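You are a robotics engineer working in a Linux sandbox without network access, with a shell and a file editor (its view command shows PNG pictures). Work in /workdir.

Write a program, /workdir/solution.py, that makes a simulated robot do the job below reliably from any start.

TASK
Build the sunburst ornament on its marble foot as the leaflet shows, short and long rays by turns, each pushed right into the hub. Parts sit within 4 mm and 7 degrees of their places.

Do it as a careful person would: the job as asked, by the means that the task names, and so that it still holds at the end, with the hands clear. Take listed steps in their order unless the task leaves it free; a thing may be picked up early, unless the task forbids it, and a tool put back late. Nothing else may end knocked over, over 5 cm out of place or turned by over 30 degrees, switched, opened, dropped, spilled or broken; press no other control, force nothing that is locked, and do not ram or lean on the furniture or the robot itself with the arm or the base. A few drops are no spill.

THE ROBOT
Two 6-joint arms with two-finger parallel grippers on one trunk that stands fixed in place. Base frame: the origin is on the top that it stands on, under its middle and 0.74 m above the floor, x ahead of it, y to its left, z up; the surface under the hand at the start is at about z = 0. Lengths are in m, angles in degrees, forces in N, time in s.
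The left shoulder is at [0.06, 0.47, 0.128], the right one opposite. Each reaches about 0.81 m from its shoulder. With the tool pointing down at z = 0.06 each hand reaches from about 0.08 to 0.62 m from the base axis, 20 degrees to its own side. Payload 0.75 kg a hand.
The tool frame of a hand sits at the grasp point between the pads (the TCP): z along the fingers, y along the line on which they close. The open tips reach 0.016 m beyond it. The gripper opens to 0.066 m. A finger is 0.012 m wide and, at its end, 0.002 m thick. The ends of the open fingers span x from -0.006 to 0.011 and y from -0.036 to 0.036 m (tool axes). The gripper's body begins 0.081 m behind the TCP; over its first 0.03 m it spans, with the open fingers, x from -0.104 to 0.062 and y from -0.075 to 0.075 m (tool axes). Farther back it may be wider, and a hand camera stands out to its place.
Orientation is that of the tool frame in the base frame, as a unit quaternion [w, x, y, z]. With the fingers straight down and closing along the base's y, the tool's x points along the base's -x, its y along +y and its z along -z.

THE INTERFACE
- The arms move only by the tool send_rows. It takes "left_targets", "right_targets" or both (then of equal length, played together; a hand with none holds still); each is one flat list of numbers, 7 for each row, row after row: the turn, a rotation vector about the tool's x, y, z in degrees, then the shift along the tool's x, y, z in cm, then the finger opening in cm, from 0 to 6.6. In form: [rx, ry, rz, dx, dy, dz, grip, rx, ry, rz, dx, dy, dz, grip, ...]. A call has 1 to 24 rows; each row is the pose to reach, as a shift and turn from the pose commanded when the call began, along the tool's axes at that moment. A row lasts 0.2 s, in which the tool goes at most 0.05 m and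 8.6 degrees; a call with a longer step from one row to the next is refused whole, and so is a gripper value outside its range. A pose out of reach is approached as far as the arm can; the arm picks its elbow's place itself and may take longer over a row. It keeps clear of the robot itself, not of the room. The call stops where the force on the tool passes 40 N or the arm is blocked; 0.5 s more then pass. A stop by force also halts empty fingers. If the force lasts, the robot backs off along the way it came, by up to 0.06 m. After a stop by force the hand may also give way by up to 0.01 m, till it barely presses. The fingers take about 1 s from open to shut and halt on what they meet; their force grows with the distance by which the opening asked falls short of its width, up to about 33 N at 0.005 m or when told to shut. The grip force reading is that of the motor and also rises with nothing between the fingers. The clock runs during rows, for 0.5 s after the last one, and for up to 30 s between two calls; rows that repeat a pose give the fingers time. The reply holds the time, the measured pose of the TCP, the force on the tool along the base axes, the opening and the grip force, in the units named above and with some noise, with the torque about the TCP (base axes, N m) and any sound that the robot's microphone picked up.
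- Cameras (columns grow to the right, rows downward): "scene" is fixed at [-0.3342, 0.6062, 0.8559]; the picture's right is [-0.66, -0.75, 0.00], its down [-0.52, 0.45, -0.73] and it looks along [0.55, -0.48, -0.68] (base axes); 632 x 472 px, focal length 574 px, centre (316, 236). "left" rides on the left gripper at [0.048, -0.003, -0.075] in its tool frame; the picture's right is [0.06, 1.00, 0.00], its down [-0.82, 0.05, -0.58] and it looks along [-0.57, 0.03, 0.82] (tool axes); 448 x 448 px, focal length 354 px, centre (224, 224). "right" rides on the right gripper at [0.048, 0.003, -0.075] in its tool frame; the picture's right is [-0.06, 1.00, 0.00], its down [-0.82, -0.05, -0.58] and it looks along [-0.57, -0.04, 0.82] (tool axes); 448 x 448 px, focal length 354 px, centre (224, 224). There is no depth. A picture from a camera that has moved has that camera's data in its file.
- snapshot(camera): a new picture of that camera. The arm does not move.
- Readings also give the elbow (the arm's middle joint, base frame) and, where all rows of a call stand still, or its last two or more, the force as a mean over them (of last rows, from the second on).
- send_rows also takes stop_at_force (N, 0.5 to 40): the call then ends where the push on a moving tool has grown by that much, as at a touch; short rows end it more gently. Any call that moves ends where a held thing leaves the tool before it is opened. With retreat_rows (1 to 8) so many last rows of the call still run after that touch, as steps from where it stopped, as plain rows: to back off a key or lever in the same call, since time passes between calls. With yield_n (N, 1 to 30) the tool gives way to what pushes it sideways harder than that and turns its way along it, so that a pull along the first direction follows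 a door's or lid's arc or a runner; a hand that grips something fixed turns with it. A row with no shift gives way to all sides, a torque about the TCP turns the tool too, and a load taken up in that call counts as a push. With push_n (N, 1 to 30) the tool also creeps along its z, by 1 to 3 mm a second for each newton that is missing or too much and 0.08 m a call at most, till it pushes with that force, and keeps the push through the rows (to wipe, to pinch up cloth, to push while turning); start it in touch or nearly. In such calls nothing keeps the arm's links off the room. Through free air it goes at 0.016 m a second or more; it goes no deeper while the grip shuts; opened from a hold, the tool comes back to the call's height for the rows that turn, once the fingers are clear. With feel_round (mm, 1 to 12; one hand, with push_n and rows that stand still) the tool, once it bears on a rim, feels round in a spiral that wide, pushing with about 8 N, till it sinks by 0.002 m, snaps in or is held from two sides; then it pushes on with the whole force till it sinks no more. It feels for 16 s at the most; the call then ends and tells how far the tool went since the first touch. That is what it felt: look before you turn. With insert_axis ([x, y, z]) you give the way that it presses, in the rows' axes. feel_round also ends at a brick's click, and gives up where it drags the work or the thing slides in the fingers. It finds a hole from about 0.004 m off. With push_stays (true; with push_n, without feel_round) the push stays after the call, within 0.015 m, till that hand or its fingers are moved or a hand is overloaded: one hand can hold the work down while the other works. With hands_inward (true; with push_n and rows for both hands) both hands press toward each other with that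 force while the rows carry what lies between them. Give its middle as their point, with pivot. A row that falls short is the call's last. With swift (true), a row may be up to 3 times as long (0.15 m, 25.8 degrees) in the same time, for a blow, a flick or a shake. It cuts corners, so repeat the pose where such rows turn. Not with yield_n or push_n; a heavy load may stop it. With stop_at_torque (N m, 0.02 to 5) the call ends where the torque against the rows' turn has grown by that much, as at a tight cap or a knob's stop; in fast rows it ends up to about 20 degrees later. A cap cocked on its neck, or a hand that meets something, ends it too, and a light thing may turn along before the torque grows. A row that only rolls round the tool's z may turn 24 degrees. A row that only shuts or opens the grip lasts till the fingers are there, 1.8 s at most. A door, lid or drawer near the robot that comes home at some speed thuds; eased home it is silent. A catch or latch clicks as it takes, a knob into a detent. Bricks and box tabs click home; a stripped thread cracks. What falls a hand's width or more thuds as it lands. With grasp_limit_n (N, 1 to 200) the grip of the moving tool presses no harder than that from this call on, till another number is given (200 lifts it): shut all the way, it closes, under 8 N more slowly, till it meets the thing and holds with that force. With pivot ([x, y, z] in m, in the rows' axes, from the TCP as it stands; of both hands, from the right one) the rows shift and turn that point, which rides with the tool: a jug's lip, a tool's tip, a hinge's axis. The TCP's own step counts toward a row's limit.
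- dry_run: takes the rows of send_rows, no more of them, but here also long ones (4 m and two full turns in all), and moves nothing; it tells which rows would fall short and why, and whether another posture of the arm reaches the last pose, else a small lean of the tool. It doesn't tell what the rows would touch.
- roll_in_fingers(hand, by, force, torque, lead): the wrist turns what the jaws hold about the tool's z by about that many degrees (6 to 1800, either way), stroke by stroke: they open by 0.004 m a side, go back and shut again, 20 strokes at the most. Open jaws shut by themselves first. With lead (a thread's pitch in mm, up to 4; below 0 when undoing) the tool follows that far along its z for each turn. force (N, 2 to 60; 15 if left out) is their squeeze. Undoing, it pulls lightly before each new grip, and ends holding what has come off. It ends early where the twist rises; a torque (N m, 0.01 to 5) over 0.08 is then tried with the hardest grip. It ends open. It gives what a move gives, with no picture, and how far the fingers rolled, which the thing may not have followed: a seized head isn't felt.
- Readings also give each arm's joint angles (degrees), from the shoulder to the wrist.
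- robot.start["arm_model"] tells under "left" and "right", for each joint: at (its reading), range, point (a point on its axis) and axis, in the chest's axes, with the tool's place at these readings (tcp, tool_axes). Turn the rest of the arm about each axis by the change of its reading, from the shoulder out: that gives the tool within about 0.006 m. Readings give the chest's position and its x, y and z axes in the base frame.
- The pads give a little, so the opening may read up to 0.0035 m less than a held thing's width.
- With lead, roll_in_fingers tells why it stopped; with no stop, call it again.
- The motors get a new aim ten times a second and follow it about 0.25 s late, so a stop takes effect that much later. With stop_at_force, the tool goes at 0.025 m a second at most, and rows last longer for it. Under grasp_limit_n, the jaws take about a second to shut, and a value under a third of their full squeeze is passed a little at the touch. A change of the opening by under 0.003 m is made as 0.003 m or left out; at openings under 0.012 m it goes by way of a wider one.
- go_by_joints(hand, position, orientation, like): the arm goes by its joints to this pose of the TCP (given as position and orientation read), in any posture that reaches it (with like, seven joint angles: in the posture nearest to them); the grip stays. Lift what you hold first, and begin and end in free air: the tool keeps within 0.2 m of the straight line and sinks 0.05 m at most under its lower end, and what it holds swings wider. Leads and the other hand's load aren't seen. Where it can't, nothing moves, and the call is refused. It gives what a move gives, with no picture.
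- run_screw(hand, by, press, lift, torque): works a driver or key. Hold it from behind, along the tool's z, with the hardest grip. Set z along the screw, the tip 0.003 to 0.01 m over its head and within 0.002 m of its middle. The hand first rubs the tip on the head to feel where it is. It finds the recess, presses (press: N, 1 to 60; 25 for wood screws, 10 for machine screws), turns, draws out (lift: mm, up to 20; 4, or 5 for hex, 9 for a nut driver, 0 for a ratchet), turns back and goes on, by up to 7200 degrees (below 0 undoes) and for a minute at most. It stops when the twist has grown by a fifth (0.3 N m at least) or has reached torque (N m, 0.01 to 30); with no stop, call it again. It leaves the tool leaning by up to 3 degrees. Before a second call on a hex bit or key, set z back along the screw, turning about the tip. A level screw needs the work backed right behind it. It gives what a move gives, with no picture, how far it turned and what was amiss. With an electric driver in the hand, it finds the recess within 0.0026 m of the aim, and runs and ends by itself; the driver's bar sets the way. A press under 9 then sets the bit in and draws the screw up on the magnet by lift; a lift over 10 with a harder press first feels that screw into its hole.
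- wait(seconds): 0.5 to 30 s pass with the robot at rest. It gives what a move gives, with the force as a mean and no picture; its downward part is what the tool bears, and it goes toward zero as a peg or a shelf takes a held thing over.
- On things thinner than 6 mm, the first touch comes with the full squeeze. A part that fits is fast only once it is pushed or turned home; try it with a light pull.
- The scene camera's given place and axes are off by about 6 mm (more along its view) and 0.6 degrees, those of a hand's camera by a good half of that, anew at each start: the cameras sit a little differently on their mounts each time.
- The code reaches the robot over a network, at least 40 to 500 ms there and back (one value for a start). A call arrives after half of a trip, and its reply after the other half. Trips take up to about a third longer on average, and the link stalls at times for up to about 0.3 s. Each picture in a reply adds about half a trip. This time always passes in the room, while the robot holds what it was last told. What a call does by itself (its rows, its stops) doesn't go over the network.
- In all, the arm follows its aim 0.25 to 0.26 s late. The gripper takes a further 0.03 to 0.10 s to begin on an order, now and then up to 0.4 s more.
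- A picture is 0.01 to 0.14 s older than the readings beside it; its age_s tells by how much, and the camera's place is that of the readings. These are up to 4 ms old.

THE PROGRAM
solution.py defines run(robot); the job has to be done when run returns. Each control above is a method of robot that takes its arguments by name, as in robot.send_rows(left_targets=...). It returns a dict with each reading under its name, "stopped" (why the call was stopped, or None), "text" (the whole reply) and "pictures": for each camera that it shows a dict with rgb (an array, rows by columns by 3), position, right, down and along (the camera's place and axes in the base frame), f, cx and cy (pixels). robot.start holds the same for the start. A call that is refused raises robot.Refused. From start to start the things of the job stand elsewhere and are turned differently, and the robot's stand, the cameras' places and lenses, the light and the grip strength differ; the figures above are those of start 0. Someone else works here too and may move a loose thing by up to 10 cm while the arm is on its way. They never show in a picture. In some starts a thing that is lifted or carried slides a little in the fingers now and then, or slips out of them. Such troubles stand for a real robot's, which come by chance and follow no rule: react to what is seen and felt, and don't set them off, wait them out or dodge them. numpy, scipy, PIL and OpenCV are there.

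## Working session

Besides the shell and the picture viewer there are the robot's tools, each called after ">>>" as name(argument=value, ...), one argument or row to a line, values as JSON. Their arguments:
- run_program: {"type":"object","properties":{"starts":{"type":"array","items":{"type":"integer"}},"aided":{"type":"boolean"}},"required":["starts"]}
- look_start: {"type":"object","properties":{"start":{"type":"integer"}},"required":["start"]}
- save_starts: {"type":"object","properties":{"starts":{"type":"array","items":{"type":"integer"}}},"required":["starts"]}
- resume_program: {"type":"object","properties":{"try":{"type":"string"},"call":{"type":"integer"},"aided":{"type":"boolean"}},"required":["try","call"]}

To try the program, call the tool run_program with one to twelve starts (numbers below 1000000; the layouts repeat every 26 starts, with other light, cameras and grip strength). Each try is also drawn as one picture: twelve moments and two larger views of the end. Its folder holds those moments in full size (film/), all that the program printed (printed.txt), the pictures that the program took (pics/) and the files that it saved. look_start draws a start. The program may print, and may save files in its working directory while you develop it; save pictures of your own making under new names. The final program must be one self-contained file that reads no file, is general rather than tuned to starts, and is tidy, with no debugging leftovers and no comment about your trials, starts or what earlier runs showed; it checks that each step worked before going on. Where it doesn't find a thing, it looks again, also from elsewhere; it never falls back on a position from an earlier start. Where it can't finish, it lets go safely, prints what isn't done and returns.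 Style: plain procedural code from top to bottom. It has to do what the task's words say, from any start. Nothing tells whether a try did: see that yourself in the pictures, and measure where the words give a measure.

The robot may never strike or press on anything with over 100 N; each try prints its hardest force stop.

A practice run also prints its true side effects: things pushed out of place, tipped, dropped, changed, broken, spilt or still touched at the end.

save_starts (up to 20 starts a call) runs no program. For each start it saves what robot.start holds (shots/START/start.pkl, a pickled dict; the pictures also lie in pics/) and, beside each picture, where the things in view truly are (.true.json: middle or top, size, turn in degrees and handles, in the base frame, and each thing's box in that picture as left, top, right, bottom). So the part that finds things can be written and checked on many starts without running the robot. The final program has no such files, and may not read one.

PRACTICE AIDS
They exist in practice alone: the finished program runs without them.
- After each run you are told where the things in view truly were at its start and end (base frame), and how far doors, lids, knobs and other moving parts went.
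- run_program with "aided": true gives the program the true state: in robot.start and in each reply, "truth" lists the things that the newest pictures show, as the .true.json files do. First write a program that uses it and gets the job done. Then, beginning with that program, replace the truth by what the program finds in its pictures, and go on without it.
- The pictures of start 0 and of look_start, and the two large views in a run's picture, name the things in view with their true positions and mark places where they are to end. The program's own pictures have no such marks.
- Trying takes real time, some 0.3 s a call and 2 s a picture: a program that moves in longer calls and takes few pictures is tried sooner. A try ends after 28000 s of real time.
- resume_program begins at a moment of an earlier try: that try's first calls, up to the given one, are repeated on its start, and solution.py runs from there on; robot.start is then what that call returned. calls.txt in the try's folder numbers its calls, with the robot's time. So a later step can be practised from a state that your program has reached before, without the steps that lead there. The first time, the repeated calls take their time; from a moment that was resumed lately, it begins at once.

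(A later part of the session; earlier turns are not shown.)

```bash
cd /workdir; cat src/p4_task.py | tail -n +421
```

```text
                poses[holder], after = end, 0
                for name in names:
                    after = max(after, best_plan([name], grips).best if effort + after < least - 2 else np.inf)
                poses[holder] = start
                plan = plan_drag(holder, handles, end) if effort + after < least else None
                if plan and effort + after + plan.best / 2 < least:
                    best, least = plan, effort + after + plan.best / 2
    return best


def drag(robot, plan):
    """Slides a holder over the bench as planned, and looks where it has got to."""
    hand, holder = plan.hand, plan.name
    (approach if plan.grips.opening == WIDE_OPEN else close_on)(robot, hand, holder, plan.grips, 0 * Z)
    held = relative(holder, hand)[0]
    try:
        follow(robot, hand, postures(hand, shift(2 * MM * Z) @ stages_to(holder, plan.end, 20) @ inverse(held)), 0.2)
    finally:
        displace(holder, where(hand) @ held)
    for part in borne_by(holder):
        unsettle(part)
    let_go(robot, hand)
    confirm(robot, holder)


def astray(holder, pose):
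    """How far such a pose is off and turned from where a holder stood; up to 1 each it is as good as back."""
    change = to_twist(inverse(origins[holder]) @ pose)
    return np.array([np.linalg.norm(change[3:5]) / 0.035, abs(change[2]) / (22 * DEG)])


def put_back(robot, holder):
    """Slides a holder back to where it stood, in several goes if need be."""
    def still_to_do(pose):
        off, turned = astray(holder, pose)
        return off + 3 * turned ** 2

    for _ in range(6):
        if holder not in origins or missing(holder) or astray(holder, where(holder)).max() < 1:
            return
        home, now = to_twist(inverse(where(holder)) @ origins[holder]), still_to_do(where(holder))
        shares = rng.choice([1, min(0.11 / np.linalg.norm(home[3:]), 1)], (150, 1))
        offsets = (shares * home[3:] + rng.normal(size=(150, 3)) * np.linspace(0, 0.03, 150)[:, None]) * [1, 1, 0]
        slides = [each for offset in offsets for each in slides_of(holder, offset, home[2:3])]
        best, least = None, np.inf
        for handles, end in sorted(slides, key=lambda each: still_to_do(each[1])):
            left = still_to_do(end)
            plan = plan_drag(holder, handles, end) if left < min(now - 0.2, least / 3 - 0.3) else None
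            if plan and 3 * left + plan.best < least:
                best, least = plan, 3 * left + plan.best
        if best is None:
            break
        drag(robot, best)
    raise Failed(f"the {holder} can't be put back")


# ---------------------------------------------------------------- fitting parts

def filled(seat):
    name = None if missing(seat.bearer) else occupant(seat)
    return name is not None and offset_from(seat, name)[0][2] < 2.5 * MM


def carrying_strokes(hand, name, seat):
    """For each symmetry of a held part, the stroke that fits it, and its cost."""
    turns = symmetries(seat.kind, 6)
    return turns, *fitting_strokes(hand, name, seat, turns @ inverse(poses[name]))


def carrying_cost(name, seat):
    return carrying_strokes(parents[name], name, seat)[2].min()


def watch(robot, hand, name, seat, stroke, eyes):
    """Puts the free hand's camera where it sees the seat across the lines of sight from the eyes so far."""
    place = place_of(seat)
    points = carry(place, mouth_of(seat.kind) + np.outer(seat.depth + np.array([0.002, 0.012, 0.025]), Z))
    ways = unit(np.array(eyes) - points[0])
    keep_off = [body for q in stroke[1:] for body in arm_bodies(hand, q)]

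    def liking(views):
        return 3 * ((views @ ways.T) ** 2).sum(1) + 4 * (views @ place[:3, 2] - 0.4) ** 2

    for far in (0.16, 0.26):
        with suppress(Failed):
            move_to_view(robot, OTHER[hand], points, far, liking, [name], keep_off)
            break
    eyes.append(where(OTHER[hand] + " camera")[:3, 3])


def line_up(robot, hand, name, seat, stroke, eyes):
    """Brings the held part to just before its seat, as both cameras see it."""
    mouth, misses = mouth_of(seat.kind), 0
    for count in range(9):
        seen = look(robot, [hand, OTHER[hand]], [name, seat.bearer])
        check_grip(hand)
        if missing(seat.bearer):
            break
        offset, tilt, doubt = offset_from(seat, name)
        aside = np.linalg.norm(offset[:2])
        if not {name, seat.bearer} <= seen or doubt > (0.5 + 0.15 * misses) * MM * seat.play:
            misses += 1
            if misses > 3:
                break
            watch(robot, hand, name, seat, stroke, eyes)
        elif aside < (0.8 + 0.1 * count) * MM and offset[2] < seat.depth + 5 * MM and tilt < 2 * DEG * seat.play:
            return
        else:
            tool = place_of(seat) @ shift((seat.depth + 3 * MM) * Z) @ inverse(poses[name])
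            creep_up(robot, hand, tool, -place_of(seat)[:3, 2], carry(poses[name], mouth[None])[0], 0.65 * MM)
    if seat.bearer not in seen:
        confirm(robot, seat.bearer)
    if name not in seen and name != "hub":
        put_down(robot, hand, name)
    raise Failed(f"the {seat.kind} can't be lined up")


def advance(robot, hand, name, seat, stop, stir=0.0):
    """Slides the held part along its seat's axis to this height, stirs there, and tells how far it stays short."""
    start = stop if stir else offset_from(seat, name)[0][2]
    offsets = np.outer(np.linspace(start, stop, 2 + int(abs(start - stop) / 0.004))[1:], Z)
    if stir:
        shares = np.linspace(0, 1, 21)
        offsets = offsets + stir * np.sin(np.pi * shares[:, None]) * turn(2, 5 * np.pi * shares)[:, :3, 0]
    follow(robot, hand, postures(hand, place_of(seat) @ shift(offsets) @ inverse(poses[name])))
    return offset_from(seat, name)[0][2] - stop


def hub_askew():
    return to_twist(poses["hub"])[2] if parents.get("hub") == "foot" else 0


def square_hub(robot, hand, name):
    """Turns the hub square with the foot, within its play on the post, by a ray that sticks out of its side."""
    for _ in range(3):
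        if abs(hub_askew()) < 1.2 * DEG:
            return
        back = where("foot") @ turn(2, -np.clip(hub_askew(), -3 * DEG, 3 * DEG)) @ inverse(where("foot"))
        follow(robot, hand, postures(hand, back @ tool_at(hand, arms[hand].goal + arms[hand].error))[None], 0.2)
        unsettle("hub")
        look(robot, [OTHER[hand]], [name, "hub"])


def push_home(robot, hand, name, seat):
    """Slides an engaged part on in short stages, so that a jam meets little force, and lets it go."""
    for count in range(3):
        height = offset_from(seat, name)[0][2]
        for stop in np.linspace(height, -(2 + count) * MM, 2 + int(max(height, 0) / 0.011))[1:]:
            if advance(robot, hand, name, seat, stop) > 4.5 * MM or count:
                if advance(robot, hand, name, seat, stop, stir=1.5 * MM) > 4.5 * MM:
                    break
        unsettle(name, 0.3)
        unsettle(seat.bearer, 0.7 if seat.bearer == "hub" else 0.1)
        look(robot, [OTHER[hand]], [name, seat.bearer])
        if offset_from(seat, name)[0][2] < 1.5 * MM:
            break
    if abs(seat.socket) > 1:
        square_hub(robot, hand, name)
    hand_over(name, seat.bearer)
    unsettle(name, 1.5)
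    unsettle(seat.bearer, 1.0 if seat.bearer == "hub" else 0.2)
    let_go(robot, hand)
    if name not in look(robot, [hand, OTHER[hand]], [name]):
        confirm(robot, name)


def engage(robot, hand, name, seat):
    """Carries a held part to a seat and a little way into it."""
    turns, strokes, costs = carrying_strokes(hand, name, seat)
    k = go(robot, hand, strokes, costs + np.nan_to_num(0.3 * travel(strokes[:, 0], joints(hand))))
    check_grip(hand)
    reframe(name, inverse(turns[k]))
    unsettle(name, 0.3)
    eyes = [where(hand + " camera")[:3, 3]]
    for _ in range(3):
        watch(robot, hand, name, seat, strokes[k], eyes)
        line_up(robot, hand, name, seat, strokes[k], eyes)
        entry = seat.depth - 6 * MM
        if (advance(robot, hand, name, seat, entry) < 2.5 * MM
                or advance(robot, hand, name, seat, entry, stir=2.2 * MM) < 2.8 * MM):
            look(robot, [OTHER[hand]], [name, seat.bearer])
            if engaged(seat, name):
                return
        advance(robot, hand, name, seat, seat.depth + 10 * MM)
        unsettle(name, 0.6)
        unsettle(seat.bearer, 0.5)
        upset.update({name} & {"hub"})
    raise Failed(f"the {seat.kind} doesn't go in")


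def push_again(robot, name, seat):
    """Takes hold of a part that is in its seat, and pushes it home."""
    grips = grips_on(seat.kind)
    way = -(offset_from(seat, name)[0][2] + 3 * MM) * place_of(seat)[:3, 2]
    plan = min((plan_grip(hand, name, grips, way) for hand in HANDS if not load_of(hand)), key=lambda each: each.best)
    close_on(robot, plan.hand, name, grips, way)
    take_over(plan.hand, name)
    watch(robot, plan.hand, name, seat, np.tile(joints(plan.hand), (2, 1)), [where(plan.hand + " camera")[:3, 3]])
    look(robot, [plan.hand, OTHER[plan.hand]], [name, seat.bearer])
    push_home(robot, plan.hand, name, seat)


# ---------------------------------------------------------------- the job

def fetch(robot, names, seat):
    """Picks up the one of these parts that is easiest to take and fit, and makes room for that if need be."""
    grips = {hand: grips_for(hand, names[0], seat) for hand in HANDS}
    plan = best_plan(names, grips)
    if plan.best > AWKWARD and parents[names[0]] == "hub holder":
        for skew in np.radians([16, -16, 24, -24, 32, -32, 40, -40]):
            other = best_plan(names, {hand: skewed(grips[hand], skew) for hand in HANDS})
            plan = other if other.best < plan.best else plan
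    elif plan.best > AWKWARD:
        room = plan_room(names, grips, min(plan.best + 2, 2 * AWKWARD))
        if room:
            drag(robot, room)
        elif plan.best > AWKWARD + 3 and seat.kind in BEADS:
            rake(robot, seat.kind)
        plan = best_plan(names, grips)
    if np.isinf(plan.best):
        for name in names:
            confirm(robot, name)
        raise Failed(f"no {seat.kind} is in reach")
    pick(robot, plan.hand, plan.name, plan.grips)
    return plan.name


def bring(robot, names, seat):
    """Gets one of these parts into the mouth of a seat, and tells which."""
    name = next((each for each in names if parents[each] in HANDS), None) or fetch(robot, names, seat)
    for _ in range(2):
        if carrying_cost(name, seat) > AWKWARD:
            attempt(robot, pass_on, parents[name], name, seat)
        if parents[name] not in HANDS:
            raise Failed(f"the {seat.kind} is no longer in hand")
    engage(robot, parents[name], name, seat)
    return name


def stow(robot, name):
    """Returns a held part to a free slot, or else lays it on the bench; but the hub can't be taken up from there."""
    slots = [slot for slot in berths(name) if slot.bearer in BLOCKS and carrying_cost(name, slot) < 2 * AWKWARD]
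    if slots:
        slot = min(slots, key=lambda each: carrying_cost(name, each))
        attempt(robot, engage, parents[name], name, slot)
        if parents[name] in HANDS and engaged(slot, name):
            push_home(robot, parents[name], name, slot)
    if parents[name] in HANDS and name != "hub":
        put_down(robot, parents[name], name)


def rake(robot, bead):
    """Draws a bead that lies behind the arms' reach forward, with the tip of a long ray in its bore."""
    middle = middle_of(bead)
    forward = turn(2, 15 * DEG * np.sign(middle[1]))
    mouth = shift(middle + BEADS[bead][1] * Z) @ forward @ turn(1, 22 * DEG)
    bore = SimpleNamespace(kind="long ray", bearer=bead, depth=13 * MM, play=2,
                           pose=inverse(where(bead)) @ mouth @ shift(-13 * MM * Z))
    rays = [name for name in borne_by("ray holder") if kind_of(name) == bore.kind]
    if not rays or middle[0] > 0.06 or abs(where(bead)[2, 2]) < 0.95:
        return
    ray = bring(robot, rays, bore)
    advance(robot, parents[ray], ray, bore, 0)
    move_straight(robot, parents[ray], 0.07 * forward[:3, 0], 0.12)
    move_straight(robot, parents[ray], 0.04 * mouth[:3, 2], 0.2)
    poses[bead] = shift(0.065 * forward[:3, 0]) @ poses[bead]
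    drop(bead)
    stow(robot, ray)
    find(robot, bead)


def fill(robot, seat):
    """Gets a part of the right kind into a seat."""
    if any(name and kind_of(name) != seat.kind for name in map(load_of, HANDS)):
        empty_hands(robot)
    find(robot, seat.bearer)
    names = [name for name in THINGS if kind_of(name) == seat.kind and parents.get(name) != seat.bearer]
    for name in names:
        with suppress(Failed):
            find(robot, name)
    if occupant(seat):
        return filled(seat) or push_again(robot, occupant(seat), seat)
    names = [name for name in names if not missing(name) and parents[name] != seat.bearer]
    if not names:
        raise Failed(f"no {seat.kind} is to be found")
    name = bring(robot, names, seat)
    push_home(robot, parents[name], name, seat)


def recover(robot):
    """After a mishap: notes what has left the fingers, and lets go of what is borne by something else."""
    for hand in HANDS:
        name = load_of(hand)
        if name and (not gripping(hand) or any(engaged(seat, name) for seat in berths(name))):
            drop(name)
        if arms[hand].grip == 0 and not load_of(hand):
            with suppress(Failed):
                let_go(robot, hand)


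def attempt(robot, step, *arguments):
    """Does a step, and tidies up if it fails."""
    try:
        step(robot, *arguments)
    except Failed as trouble:
        print(trouble)
        recover(robot)


def empty_hands(robot):
    for hand in HANDS:
        if load_of(hand):
            attempt(robot, stow, load_of(hand))


def build(robot):
    """Fills the seats in the leaflet's order."""
    for seat in SEATS:
        for arm in arms.values():
            arm.dead_ends = []
        if seat.kind in RAY_LENGTH:
            attempt(robot, put_back, "hub holder" if seat.kind == "short ray" else "ray holder")
        for _ in range(3):
            for _ in range(2):
                if not filled(seat) and not time_is_up():
                    attempt(robot, fill, seat)
            empty_hands(robot)
        if not filled(seat) and seat.bearer == "foot":
            return


def inspect(robot):
    """Looks at every fitted part once more."""
    for name in found_things():
        if "foot" in bearers(name)[1:]:
            unsettle(name, 0.7)
    unchecked = {name for name in found_things() if "foot" in bearers(name)}
    for hand in HANDS:
        park(robot, OTHER[hand])
        front = where("foot")[:3, 1] * np.sign(where("foot")[0, 1]) + 0.3 * Z + 0.4 * SIDE[hand] * Y
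        move_to_view(robot, hand, carry(where("foot"), 0.13 * Z[None]), 0.27, from_direction(front, 4), THINGS)
        unchecked -= look(robot, [hand], unchecked)
    for name in unchecked:
        confirm(robot, name)
    if abs(hub_askew()) > 2.5 * DEG and filled(SEATS[-2]):
        push_again(robot, occupant(SEATS[-2]), SEATS[-2])


def run(robot):
    begin(robot)
    survey(robot)
    for name in STANDING:
        attempt(robot, find, name)
    for _ in range(2):
        build(robot)
        if not missing("foot"):
            attempt(robot, inspect)
        if all(filled(seat) for seat in SEATS):
            break
    empty_hands(robot)
    for hand in filter(load_of, HANDS):
        attempt(robot, put_down, hand, load_of(hand))
    for holder in BLOCKS:
        attempt(robot, put_back, holder)
    for hand in HANDS:
        attempt(robot, park, hand)
    undone = [seat.kind + f" in socket {seat.socket}" * (seat.bearer == "hub") for seat in SEATS if not filled(seat)]
    print("Not fitted: " + ", ".join(undone) if undone else "The ornament is built.")
```

```bash
cd /workdir; cat tmp/load.py; cat tmp/ed.py; cat src/dev.py; ls runs/040_start87 | tail -8; ls runs/040_start95 | tail -8; free -m
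```

```text
import sys,glob,types,pickle,time,os
sys.path.insert(0,'/workdir/tmp')
src=''.join(open(f).read() for f in sorted(glob.glob('/workdir/src/p*.py')))
if open('/workdir/tmp/sol_all.py').read()!=src:
    open(f'/tmp/s{os.getpid()}','w').write(src); os.system(f'mv /tmp/s{os.getpid()} /workdir/tmp/sol_all.py')
from sol_all import *
import sol_all as M
from mont import mont
RAYS=[n for n in SLOTS if n!='hub']
np.set_printoptions(precision=3,suppress=True,linewidth=170)
def campose(d):
    T=shift(d['position']); u,_,v=np.linalg.svd(np.stack([d['right'],d['down'],d['along']],1)); T[:3,:3]=u@v; return T
def overlay(pic,rgb,names,scale=2,ok={}):
    im=cv2.resize(np.ascontiguousarray(rgb),None,fx=scale,fy=scale,interpolation=cv2.INTER_CUBIC)
    cam=where(pic.hand+' camera')
    for n in names:
        if n not in poses: continue
        T=inverse(cam)@where(n); rows,_=showing(pic,kind_of(n),T,cam,hiding(pic.hand,[n]))
        col=(0,200,255) if ok.get(n) is None else (0,255,0) if ok[n] else (255,0,0)
        for u,v in pixels(pic,carry(T,rows[:,:3])):
            x,y=int(round((u+0.5)*scale-1)),int(round((v+0.5)*scale-1)); im[y:y+2,x:x+2]=col
    return im
import json
from PIL import Image
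def ck(path):
    m,a,g=pickle.load(open(path,'rb'))
    for h in HANDS: vars(arms[h]).update(a[h])
    recall((*m,set())[:5]); vars(M).update(g)
def loadpic(run,n):
    f=[f for f in glob.glob(f'{run}/pics/{n:03d}_*.json') if 'true' not in f][0]; d=json.load(open(f)); h=f.split('_')[-1][:-5]
    d['rgb']=np.array(Image.open(f[:-5]+'.png').convert('RGB')); return h,d
def replay(run,n):
    raw=pickle.load(open(run+'/raw.pkl','rb')); fs=[f for f in sorted(glob.glob(run+'/pics/*.png'),key=lambda f:int(os.path.basename(f).split('_')[0])) if '/000_' not in f and 'scene' not in f]
    fs=fs[len(fs)-len(raw):]
    k=[r[0] for r in raw].index(n); _,h,m,a=raw[k]
    for g in HANDS: vars(arms[g]).update(a[g])
    recall((*m,set())[:5]); d=json.load(open(fs[k][:-4]+'.json')); d=dict(d); d['rgb']=np.array(Image.open(fs[k]).convert('RGB'))
    d.setdefault('cx',224); d.setdefault('cy',224)
    p=picture_from(h,d); p.rgb=d['rgb']; return p
def sub(f, a, b, n=1):
    f = "/workdir/src/" + {"1": "p1_shapes", "2": "p2_vision", "3": "p3_motion", "4": "p4_task", "d": "dev"}[str(f)] + ".py"
    s = open(f).read(); assert s.count(a) >= 1, (f, a); assert n == 0 or s.count(a) == 1, ("many", a); open(f, "w").write(s.replace(a, b))
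def cut(f, start, end, b):
    f = "/workdir/src/" + {"1": "p1_shapes", "2": "p2_vision", "3": "p3_motion", "4": "p4_task", "d": "dev"}[str(f)] + ".py"
    s = open(f).read(); i = s.index(start); j = s.index(end, i + 1) if end else len(s); open(f, "w").write(s[:i] + b + s[j:])


# ================================================================ DEV ONLY
import pickle, time, traceback, sys, os
np.set_printoptions(precision=2, suppress=True, linewidth=200)
DEV = SimpleNamespace(n=0, pics=[], log=[], fits=[], t0=time.time(), t=0, truth={}, raw=[], out=open('dev.txt', 'w'))
def dev_fmt(T):
    return f"{T[:3,3]*1000} rot {to_twist(T)[:3]/DEG}"
def say(*a):
    print(f"[{DEV.n} t{DEV.t:.0f} r{time.time()-DEV.t0:.0f}]", *a, flush=True, file=DEV.out)
class Spy:
    def __init__(s, robot): s.r = robot; s.start = robot.start; s.Refused = robot.Refused
    def __getattr__(s, name):
        def call(**kw):
            DEV.n += 1
            try: reply = getattr(s.r, name)(**kw)
            except s.r.Refused as e:
                say("REFUSED", name, e); raise
            DEV.t = reply.get("t", DEV.t)
            if name not in ("snapshot", "dry_run"): DEV.last = reply
            for th in reply.get("truth", None) or []: DEV.truth[th["name"]] = th
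            if name == "dry_run" and "fall short" in reply["text"]: say("dry:", reply["text"][:200])
            if name not in ("snapshot", "dry_run"):
                extra = [l for l in reply["text"].split("\n") if not l.startswith(("t:", "left_", "right_", "chest", "left joints", "right joints", "stops so far"))]
                if extra or reply["stopped"]: say("REPLY", reply["stopped"], extra)
            return reply
        return call
def dev_overlay(pic):
    im = cv2.resize(np.ascontiguousarray(pic.rgb), None, fx=2, fy=2, interpolation=cv2.INTER_CUBIC)
    cam = where(pic.hand + " camera")
    for n, ok in pic.ok.items():
        if n not in poses: continue
        T = inverse(cam) @ where(n)
        rows, _ = showing(pic, kind_of(n), T, cam, hiding(pic.hand, [n]))
        col = (0, 200, 255) if ok is None else (0, 255, 0) if ok else (255, 0, 0)
        for u, v in pixels(pic, carry(T, rows[::2, :3])):
            x, y = int(round(2 * u)), int(round(2 * v)); im[y:y + 2, x:x + 2] = col
    cv2.putText(im, f"{pic.n} {pic.hand}", (30, 30), 0, 0.9, (255, 255, 0), 2)
    cv2.imwrite(f"o{pic.n:04d}.jpg", im[..., ::-1], [1, 85])
def dev_flush():
    while DEV.pics:
        pic = DEV.pics.pop(0); dev_overlay(pic); say("pic", pic.n, pic.hand, " ".join(pic.fits)); pic.fits.clear()
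def wrap(name):
    def deco(f):
        g = globals()[name]; globals()[name] = lambda *a, **k: f(g, *a, **k)
    return deco
@wrap("picture_from")
def _(g, hand, data):
    p = g(hand, data); p.rgb = data["rgb"]; p.n = DEV.n; p.ok = {}; p.fits = []; DEV.pics.append(p); return p
@wrap("snapshot")
def _(g, *a):
    p = g(*a); DEV.raw.append((p.n, p.hand, remembered(), {h: dict(vars(arms[h])) for h in HANDS})); return p
@wrap("fit")
def _(g, p, n, *a):
    r = g(p, n, *a)
    if r: p.fits.append(f"{n.replace(' ','').replace('holder','H').replace('short','s').replace('long','l').replace('ray','r')}:{r.support:.2f}/{r.strain:.0f}")
    return r
@wrap("sight")
def _(g, p, n, *a):
    r = p.ok[n] = g(p, n, *a); return r
@wrap("follow")
def _(g, robot, hand, path, *a, **k):
    dev_flush()
    g(robot, hand, path, *a, **k); arm = arms[hand]; r = DEV.last
    DEV.log.append((DEV.n, hand, arm.aim.copy(), arm.read.copy(), r[hand + "_contact_force"], r[hand + "_wrist_torque"], load_of(hand), arm.goal.copy(), arm.rising.copy()))
    name = load_of(hand)
    if name and getattr(DEV, "seat", None):
        m, tilt, doubt = offset_from(DEV.seat, name)
        if np.linalg.norm(m[:2]) < 0.02: say(f"   mouth {m*1000} (entry {DEV.seat.depth*1000:.0f}) tilt {tilt/DEG:.1f} +-{doubt*1000:.2f} F {r[hand + '_contact_force']} off {(arm.goal-arm.read)/DEG} w {arm.opening*1000:.1f}")
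@wrap("set_grip")
def _(g, robot, hand, *a):
    dev_flush(); r = g(robot, hand, *a); say("grip", hand, f"{a[0]*1000:.0f} -> {arms[hand].opening*1000:.1f} mm {DEV.last[hand + '_finger_force']} N"); return r
@wrap("go")
def _(g, robot, hand, strokes, costs, *a):
    dev_flush(); k = g(robot, hand, strokes, costs, *a); say("go", sys._getframe(2).f_code.co_name, hand, (strokes[k, 0] / DEG).round(), f"cost {costs[k]:.1f} best {costs.min():.1f} of {np.isfinite(costs).sum()}"); return k
@wrap("creep_up")
def _(g, robot, hand, tool, way, point, *a):
    n = DEV.n; r = g(robot, hand, tool, way, point, *a)
    say("creep", DEV.n - n, "calls; miss", (inverse(tool) @ where(hand) @ np.r_[point, 1] - np.r_[point, 1])[:3] * 1000, "rot", to_twist(inverse(tool) @ where(hand))[:3] / DEG); return r
@wrap("look")
def _(g, robot, hands, focus):
    r = g(robot, hands, focus); dev_flush()
    name = list(focus)[0] if focus else "foot"
    if getattr(DEV, "seat", None) and not missing(name) and kind_of(name) == DEV.seat.kind:
        m, tilt, doubt = offset_from(DEV.seat, name)
        if np.linalg.norm(m[:2]) < 0.02: say(f"   seen  {m*1000} tilt {tilt/DEG:.1f} +-{doubt*1000:.2f}")
    return r
@wrap("discover")
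def _(g, p, n):
    r = g(p, n); p.fits.append(f"<discover {n} {r:.2f}>"); return r
def dev_grip(name):
    T = inverse(poses[name]); pad = carry(T, np.array([[PAD_X, 0, 0.009]]))[0]
    return f"pad {pad*1000} lean {np.degrees(np.arctan2(T[2,0], -T[2,2])):.0f} roll {np.degrees(np.arcsin(T[2,1])):.0f} w {arms[parents[name]].opening*1000:.1f}"
def dev_state():
    for n in found_things(): say("  ", n, "on", parents[n], dev_fmt(poses[n]))
    for h in HANDS: say("  ", h, arms[h].error / DEG, "+-", np.sqrt(np.diag(covariance)[ROWS[h]]) / DEG, "cam", dev_fmt(inverse(CAMERA[h]) @ poses[h + " camera"]))
def dev_save(tag):
    dev_flush(); pickle.dump((remembered(), {h: vars(arms[h]) for h in HANDS}, {k: v for k, v in globals().items() if k in DEV_KEEP}), open(f"ck{DEV.n:04d}.pkl", "wb")); say("CHECKPOINT", tag)
DEV_KEEP = ("upset", "origins")
def dev_load(path):
    m, a, g = pickle.load(open(path, "rb")); m = (*m, set())[:5]; DEV.n = int(path[-8:-4])
    for h in HANDS: vars(arms[h]).update(a[h])
    recall(m); globals().update(g)
    for h in HANDS: arms[h].dead_ends = []
@wrap("survey")
def _(g, robot):
    g(robot); DEV.fits.clear(); dev_state(); dev_save("survey")
@wrap("pick")
def _(g, robot, hand, name, *a):
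    DEV.seat = None; say("PICK", name, hand, "skew", round(a[0].skew / DEG)); r = g(robot, hand, name, *a); say("  in hand", dev_grip(name)); return r
@wrap("pass_on")
def _(g, robot, hand, name, *a):
    DEV.seat = None; say("PASS", name, hand); r = g(robot, hand, name, *a); say("  in hand", dev_grip(name)); return r
@wrap("rake")
def _(g, robot, name):
    say("RAKE", name); g(robot, name); say("  raked", dev_fmt(where(name))); dev_save("raked")
@wrap("stow")
def _(g, robot, name):
    say("STOW", name); return g(robot, name)
@wrap("engage")
def _(g, robot, hand, name, seat):
    DEV.seat = seat; say("INSERT", name, hand); return g(robot, hand, name, seat)
@wrap("search")
def _(g, robot, name):
    say("SEARCH", name); return g(robot, name)
@wrap("confirm")
def _(g, robot, name):
    say("CONFIRM", name); return g(robot, name)
@wrap("recover")
def _(g, robot):
    dev_flush(); say("TROUBLE", repr(sys.exc_info()[1]), "lost", lost); g(robot); dev_save("recovered")
@wrap("fill")
def _(g, robot, seat):
    g(robot, seat); name = occupant(seat)
    say("FITTED", name, seat.socket, name and offset_from(seat, name)[0] * 1000, filled(seat), 'hub', 'hub' in poses and dev_fmt(poses['hub'])); dev_save(f"fitted {name}")
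@wrap("put_back")
def _(g, robot, h):
    t = time.time(); g(robot, h)
    if h in origins: say("BACK", h, f"astray {astray(h, where(h))} {time.time() - t:.0f}s")
@wrap("drag")
def _(g, robot, plan):
    DEV.seat = None; h = plan.name; a = where(h); say("DRAG", h, plan.hand, (plan.end - a)[:3, 3] * 1000, "turn", round(to_twist(inverse(a) @ plan.end)[2] / DEG), f"cost {plan.best:.1f} open {plan.grips.opening*1000:.0f} at {plan.grips.tools[plan.costs.argmin()][:3, 3] * 1000}")
    g(robot, plan); say("  dragged", (where(h) - a)[:3, 3] * 1000, "turn", round(to_twist(inverse(a) @ where(h))[2] / DEG, 1)); dev_save("dragged")
@wrap("plan_room")
def _(g, names, grips, least):
    t = time.time(); r = g(names, grips, least); say("ROOM", names, least, r is not None, f"{time.time() - t:.0f}s"); return r
@wrap("put_down")
def _(g, robot, hand, name):
    DEV.seat = None; say("PUTDOWN", name, hand); return g(robot, hand, name)
@wrap("square_hub")
def _(g, robot, hand, name):
    a = hub_askew(); g(robot, hand, name); say(f"SQUARE {a/DEG:.1f} -> {hub_askew()/DEG:.1f}")
@wrap("push_again")
def _(g, robot, name, seat):
    DEV.seat = seat; say("AGAIN", name); return g(robot, name, seat)
@wrap("inspect")
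def _(g, robot):
    DEV.seat = None; say("INSPECT"); g(robot); say("  inspected", [filled(s) for s in SEATS], dev_fmt(poses["hub"]))
_run = run
def run(robot):
    try:
        (dev_main if "dev_main" in globals() else _run)(Spy(robot))
    except Exception:
        traceback.print_exc(file=DEV.out); print('CRASH', repr(sys.exc_info()[1]))
    dev_flush(); dev_state(); pickle.dump(DEV.log, open("log.pkl", "wb")); pickle.dump(DEV.raw, open("raw.pkl", "wb")); say("END")
o0028.jpg
o0031.jpg
o0036.jpg
o0039.jpg
o0042.jpg
pics
printed.txt
solution.py
o0028.jpg
o0031.jpg
o0035.jpg
o0037.jpg
o0040.jpg
pics
printed.txt
solution.py
               total        used        free      shared  buff/cache   available
Mem:            3984         363        3290          13         578        3621
Swap:              0           0           0
```

```bash
cd /workdir; ls runs/040_start87 runs/040_start95 runs/040_start100 | grep -v jpg; tail -5 runs/040_start87/dev.txt | cut -c1-220; cat runs/040_start87/printed.txt; cat src/p1_shapes.py | sed -n 1,260p
```

```text
runs/040_start100:
calls.txt
ck0031.pkl
ck0076.pkl
ck0090.pkl
ck0156.pkl
ck0211.pkl
ck0263.pkl
ck0333.pkl
ck0396.pkl
ck0420.pkl
ck0423.pkl
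ck0426.pkl
ck0429.pkl
ck0432.pkl
ck0435.pkl
ck0438.pkl
dev.txt
film
film.png
log.pkl
pics
printed.txt
raw.pkl
solution.py

runs/040_start87:
calls.txt
ck0031.pkl
dev.txt
film
film.png
pics
printed.txt
solution.py

runs/040_start95:
calls.txt
ck0031.pkl
dev.txt
film
film.png
pics
printed.txt
solution.py
[39 t93 r132] pic 39 left largebead:0.76/6 largebead:0.76/3
[40 t95 r134] grip left 0 -> 35.7 mm 32.9 N
[42 t97 r139] pic 42 left largebead:0.47/9 largebead:0.50/8 largebead:0.77/4
[42 t97 r139]   in hand pad [ 3.63 -1.99 -4.43] lean -42 roll -10 w 35.7
[42 t97 r139] PASS large bead left
"""Builds the sunburst ornament: two beads and the hub on the foot's post, then the rays.

The hand cameras fit the parts' known outlines; the same fits calibrate both arms as the
job goes on. Every move is planned in joint space against a model of the bench.
"""
from contextlib import suppress
from functools import lru_cache
from itertools import product
from types import SimpleNamespace

import cv2
import numpy as np
from scipy.sparse.csgraph import dijkstra
from scipy.spatial import ConvexHull
from scipy.spatial.transform import Rotation

MM, DEG = 0.001, np.pi / 180
X, Y, Z = np.eye(3)
HANDS = ("left", "right")
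SIDE = {"left": 1, "right": -1}
OTHER = {"left": "right", "right": "left"}
rng = np.random.default_rng(0)


class Failed(Exception):
    """A step did not work; the message says which."""


# ---------------------------------------------------------------- poses (4 x 4, stackable)

def shift(offset):
    offset = np.asarray(offset, float)
    pose = np.tile(np.eye(4), offset.shape[:-1] + (1, 1))
    pose[..., :3, 3] = offset
    return pose


def turn(axis, angle):
    """A turn about the x, y or z axis (0, 1, 2)."""
    pose = np.tile(np.eye(4), np.shape(angle) + (1, 1))
    i, j = (axis + 1) % 3, (axis + 2) % 3
    pose[..., i, i] = pose[..., j, j] = np.cos(angle)
    pose[..., j, i] = np.sin(angle)
    pose[..., i, j] = -np.sin(angle)
    return pose


def inverse(pose):
    out = pose.copy()
    out[..., :3, :3] = np.swapaxes(pose[..., :3, :3], -1, -2)
    out[..., :3, 3:] = -out[..., :3, :3] @ pose[..., :3, 3:]
    return out


def carry(pose, points):
    return points @ np.swapaxes(pose[..., :3, :3], -1, -2) + pose[..., None, :3, 3]


def from_twist(twist):
    """The pose for a rotation vector followed by a shift."""
    pose = shift(twist[..., 3:])
    pose[..., :3, :3] = Rotation.from_rotvec(twist[..., :3]).as_matrix()
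    return pose


def to_twist(pose):
    return np.concatenate([Rotation.from_matrix(pose[..., :3, :3]).as_rotvec(), pose[..., :3, 3]], -1)


def adjoint(pose):
    """Takes a small twist from the pose's own axes to its parent's."""
    rot = pose[:3, :3]
    return np.block([[rot, np.zeros((3, 3))], [np.cross(pose[:3, 3], rot.T).T, rot]])


def unit(v):
    return v / (np.linalg.norm(v, axis=-1, keepdims=True) + 1e-12)


def aimed(origin, z_axis, x_hint):
    """Poses at origin with the given z axis, and x as near to the hint as can be."""
    z_axis = unit(z_axis)
    y_axis = unit(np.cross(z_axis, x_hint))
    pose = shift(origin)
    pose[..., :3, :3] = np.stack([np.cross(y_axis, z_axis), y_axis, z_axis], -1)
    return pose


# ---------------------------------------------------------------- the arms

UPPER_ARM, FOREARM, WRIST_TO_TCP = np.array([0.0596, 0, 0.3]), 0.3, 0.1997
JOINT_AXES = (2, 1, 1, 0, 1, 0)
SHOULDER = {hand: shift([0.06, 0.47 * SIDE[hand], 0.128]) for hand in HANDS}
CAMERA = {hand: turn(2, -3.465 * DEG * SIDE[hand]) @ shift([0.048, 0, -0.075])
          @ turn(1, -35.13 * DEG) @ turn(2, 90 * DEG) for hand in HANDS}
# The robot stops its first joint short of its own base; the wrist is kept bent one way.
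JOINT_LOW = {"left": np.array([-76.2, -48, 40, -170, 10, -170]) * DEG,
             "right": np.array([-60, -48, 40, -170, 10, -170]) * DEG}
JOINT_HIGH = {"left": np.array([60, 67, 172, 170, 122, 170]) * DEG,
              "right": np.array([76.2, 67, 172, 170, 122, 170]) * DEG}


def link_poses(shoulder, q):
    """The pose after each of the six joints, and last the tool's."""
    offsets = (0 * X, 0 * X, UPPER_ARM, FOREARM * X, 0 * X, 0 * X)
    angles = q - 90 * DEG * np.eye(6)[2]
    poses = [shoulder]
    for k in range(6):
        poses.append(poses[-1] @ shift(offsets[k]) @ turn(JOINT_AXES[k], angles[..., k]))
    return poses[1:] + [poses[-1] @ shift(WRIST_TO_TCP * X) @ turn(1, 90 * DEG)]


def joint_angles(shoulder, tool):
    """The joint angles that give these tool poses, NaN where they are too far away."""
    tool = inverse(shoulder) @ tool
    x, y, z = np.moveaxis(tool[..., :3, 3] - WRIST_TO_TCP * tool[..., :3, 2], -1, 0)
    out, upper = np.hypot(x, y), np.linalg.norm(UPPER_ARM)
    far = np.hypot(out, z)
    cosine = (upper ** 2 + far ** 2 - FOREARM ** 2) / (2 * upper * far)
    rise = np.arctan2(z, out) + np.arccos(np.where(np.abs(cosine) < 1, cosine, np.nan))
    waist, lean = np.arctan2(y, x), np.arctan2(UPPER_ARM[2], UPPER_ARM[0]) - rise
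    pitch = -np.arctan2(z - upper * np.sin(rise), out - upper * np.cos(rise))
    wrist = inverse(turn(2, waist) @ turn(1, pitch)) @ tool @ turn(1, -90 * DEG)
    return np.stack([waist, lean, pitch - lean + 90 * DEG,
                     np.arctan2(wrist[..., 1, 0], -wrist[..., 2, 0]),
                     np.arccos(np.clip(wrist[..., 0, 0], -1, 1)),
                     np.arctan2(wrist[..., 0, 1], wrist[..., 0, 2])], -1)


def joint_twists(shoulder, q):
    """Columns: the twist of the tool, in its own axes, for each joint."""
    poses = link_poses(shoulder, q)
    return np.stack([adjoint(inverse(poses[6]) @ poses[k])[:, JOINT_AXES[k]] for k in range(6)], 1)


# ---------------------------------------------------------------- solids and outlines

def solid(points):
    """A convex body as its bounding planes, with a ball that holds it."""
    planes = np.unique(ConvexHull(points).equations.round(6), axis=0)
    centre = (points.min(0) + points.max(0)) / 2
    return planes, centre, np.linalg.norm(points - centre, axis=1).max()


def placed(pose, body):
    planes, centre, reach = body
    return planes @ inverse(pose), pose[:3, :3] @ centre + pose[:3, 3], reach


def corners(low, high):
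    return np.array([[x, y, z] for x in (low[0], high[0]) for y in (low[1], high[1]) for z in (low[2], high[2])])


def spun(profile, sides=12):
    """Points of a profile of (radius, height) turned about z."""
    angles = np.arange(sides) * 2 * np.pi / sides
    return np.array([[r * np.cos(a), r * np.sin(a), z] for r, z in profile for a in angles])


def balls_along(start, end, radius):
    """A row of balls (x, y, z, radius) that covers a rod."""
    count = 1 + int(np.ceil(np.linalg.norm(np.subtract(end, start)) / (1.1 * radius)))
    return np.column_stack([np.linspace(start, end, count), np.full(count, radius)])


def edge(start, end, step, weight):
    """Outline rows (point, direction, weight) along a straight edge."""
    count = max(1, int(np.linalg.norm(end - start) / step))
    along = (np.arange(count)[:, None] + 0.5) / count
    return np.column_stack([start + along * (end - start), np.tile([*unit(end - start), weight], (count, 1))])


def ring(radius, height, step, weight=1.0):
    count = max(10, int(2 * np.pi * radius / step))
    angles = np.arange(count) * 2 * np.pi / count
    cos, sin, one = np.cos(angles), np.sin(angles), np.ones(count)
    return np.column_stack([radius * cos, radius * sin, height * one, -sin, cos, 0 * one, weight * one])


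def moved(pose, rows):
    return np.column_stack([carry(pose, rows[:, :3]), rows[:, 3:6] @ pose[:3, :3].T, rows[:, 6]])


def box_outline(eye, box, step, crease=0.3):
    """The edges of a box that show from the eye, without the shaded ones at its bottom."""
    facing = [eye < box[0], eye > box[1]]
    rows = [np.zeros((0, 7))]
    for a, i, j in np.ndindex(3, 2, 2):
        b, c = (a + 1) % 3, (a + 2) % 3
        start, end = box[0].copy(), box[1].copy()
        start[[b, c]] = end[[b, c]] = box[i, b], box[j, c]
        faces = int(facing[i][b]) + int(facing[j][c])
        if faces and end[2] > box[0, 2]:
            rows.append(edge(start, end, step, 1.0 if faces == 1 else crease))
    return np.vstack(rows)


def spun_outline(eye, profile, step, crease=0.3):
    """The outline of a convex profile turned about z."""
    normals = unit(np.diff(profile, axis=0)[:, ::-1] * [1, -1])
    off_axis, bearing = np.hypot(*eye[:2]) + 1e-9, np.arctan2(eye[1], eye[0])
    rows = [np.zeros((0, 7))]
    for k in range(1, len(normals)):
        circle = ring(*profile[k], step)
        outward = circle[:, :2] @ eye[:2] / profile[k, 0] - profile[k, 0]
        faces = sum(n[0] * outward + n[1] * (eye[2] - profile[k, 1]) > 0 for n in normals[k - 1:k + 1])
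        sharp = normals[k - 1] @ normals[k] < 0.75
        circle[:, 6] = (faces == 1) + (faces == 2) * sharp * crease
        rows.append(circle)
    for (r0, z0), (r1, z1), normal in zip(profile, profile[1:], normals):
        cosine = (r0 - normal[1] * (eye[2] - z0) / normal[0]) / off_axis if normal[0] > 0.05 else 2
        for side in (-1, 1) if abs(cosine) < 1 else ():
            out = turn(2, bearing + side * np.arccos(cosine))[:3, 0]
            rows.append(edge(r0 * out + z0 * Z, r1 * out + z1 * Z, step, 1.0))
    return np.vstack(rows)


# ---------------------------------------------------------------- the kit

FOOT_BOX = np.array([[-70, -45, 2], [70, 45, 31.6]]) * MM
POST_BOX = np.array([[-4, -3, 31.6], [4, 3, 103.6]]) * MM
POST_TOP, FOOT_TOP = 105 * MM, 32 * MM
BLOCKS = {"hub holder": np.array([[-45, -40, 0], [45, 40, 22.1]]) * MM,
          "ray holder": np.array([[-90.2, -50.2, 0], [90.2, 50.2, 28.5]]) * MM}
BEADS = {"large bead": (19.2 * MM, 15.9 * MM), "small bead": (14 * MM, 10.6 * MM)}  # radius, half height
BORE = 5.4 * MM
HUB_RADIUS, HUB_HALF, HUB_FLAT, HUB_GLASS = 42 * MM, 9 * MM, 40 * MM, 31.4 * MM
HUB_PROFILE = np.array([[0, -9], [40, -9], [42, -7], [42, 7], [40, 9], [0, 9]]) * MM
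SOCKET_PITCH, SOCKET_RADIUS, SOCKET_DEPTH = 24 * DEG, 3.35 * MM, 22 * MM
RAY_LENGTH = {"short ray": 80 * MM, "long ray": 115 * MM}
RAY_RADIUS, HEAD_LENGTH = 2.9 * MM, 28.7 * MM
HEAD_PROFILE = np.array([[2.9, -28.7], [6.4, -22], [6.4, -8], [3, 0], [0, 0]]) * MM
LEAFLET_FACE = np.array([[-210, -97, 0], [210, -97, 0], [210, 53, 265], [-210, 53, 265]]) * MM


def kind_of(name):
    return name.rstrip(" 0123456789")


def shaft_profile(kind):
    neck = RAY_LENGTH[kind] - HEAD_LENGTH
    return np.array([[0, 0], [RAY_RADIUS - 0.8 * MM, 0], [RAY_RADIUS, 0.8 * MM], [RAY_RADIUS, neck]])


def outline(kind, eye):
    """The edges that a thing shows to an eye, both in its own axes. A ray's origin is its tip."""
    step = 0.009 * max(np.linalg.norm(eye), 0.1)
    if kind == "foot":
        rows = [box_outline(eye, FOOT_BOX, step), box_outline(eye, POST_BOX, step, 0)]
    elif kind in BLOCKS:
        rows = [box_outline(eye, BLOCKS[kind], step)]
    elif kind == "leaflet":
        rows = [edge(LEAFLET_FACE[k - 1], LEAFLET_FACE[k], 2 * step, 1.0) for k in range(4)]
    elif kind in BEADS:
        radius, half = BEADS[kind]
        far = np.linalg.norm(eye)
        rim = ring(radius * np.sqrt(1 - (radius / far) ** 2), radius ** 2 / far, step)
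        rim = moved(aimed(0 * Z, eye, np.array([0.6, 0.7, 0.4])), rim)
        rows = [rim[np.abs(rim[:, 2]) < half - MM]]
        for side in (-1, 1):
```

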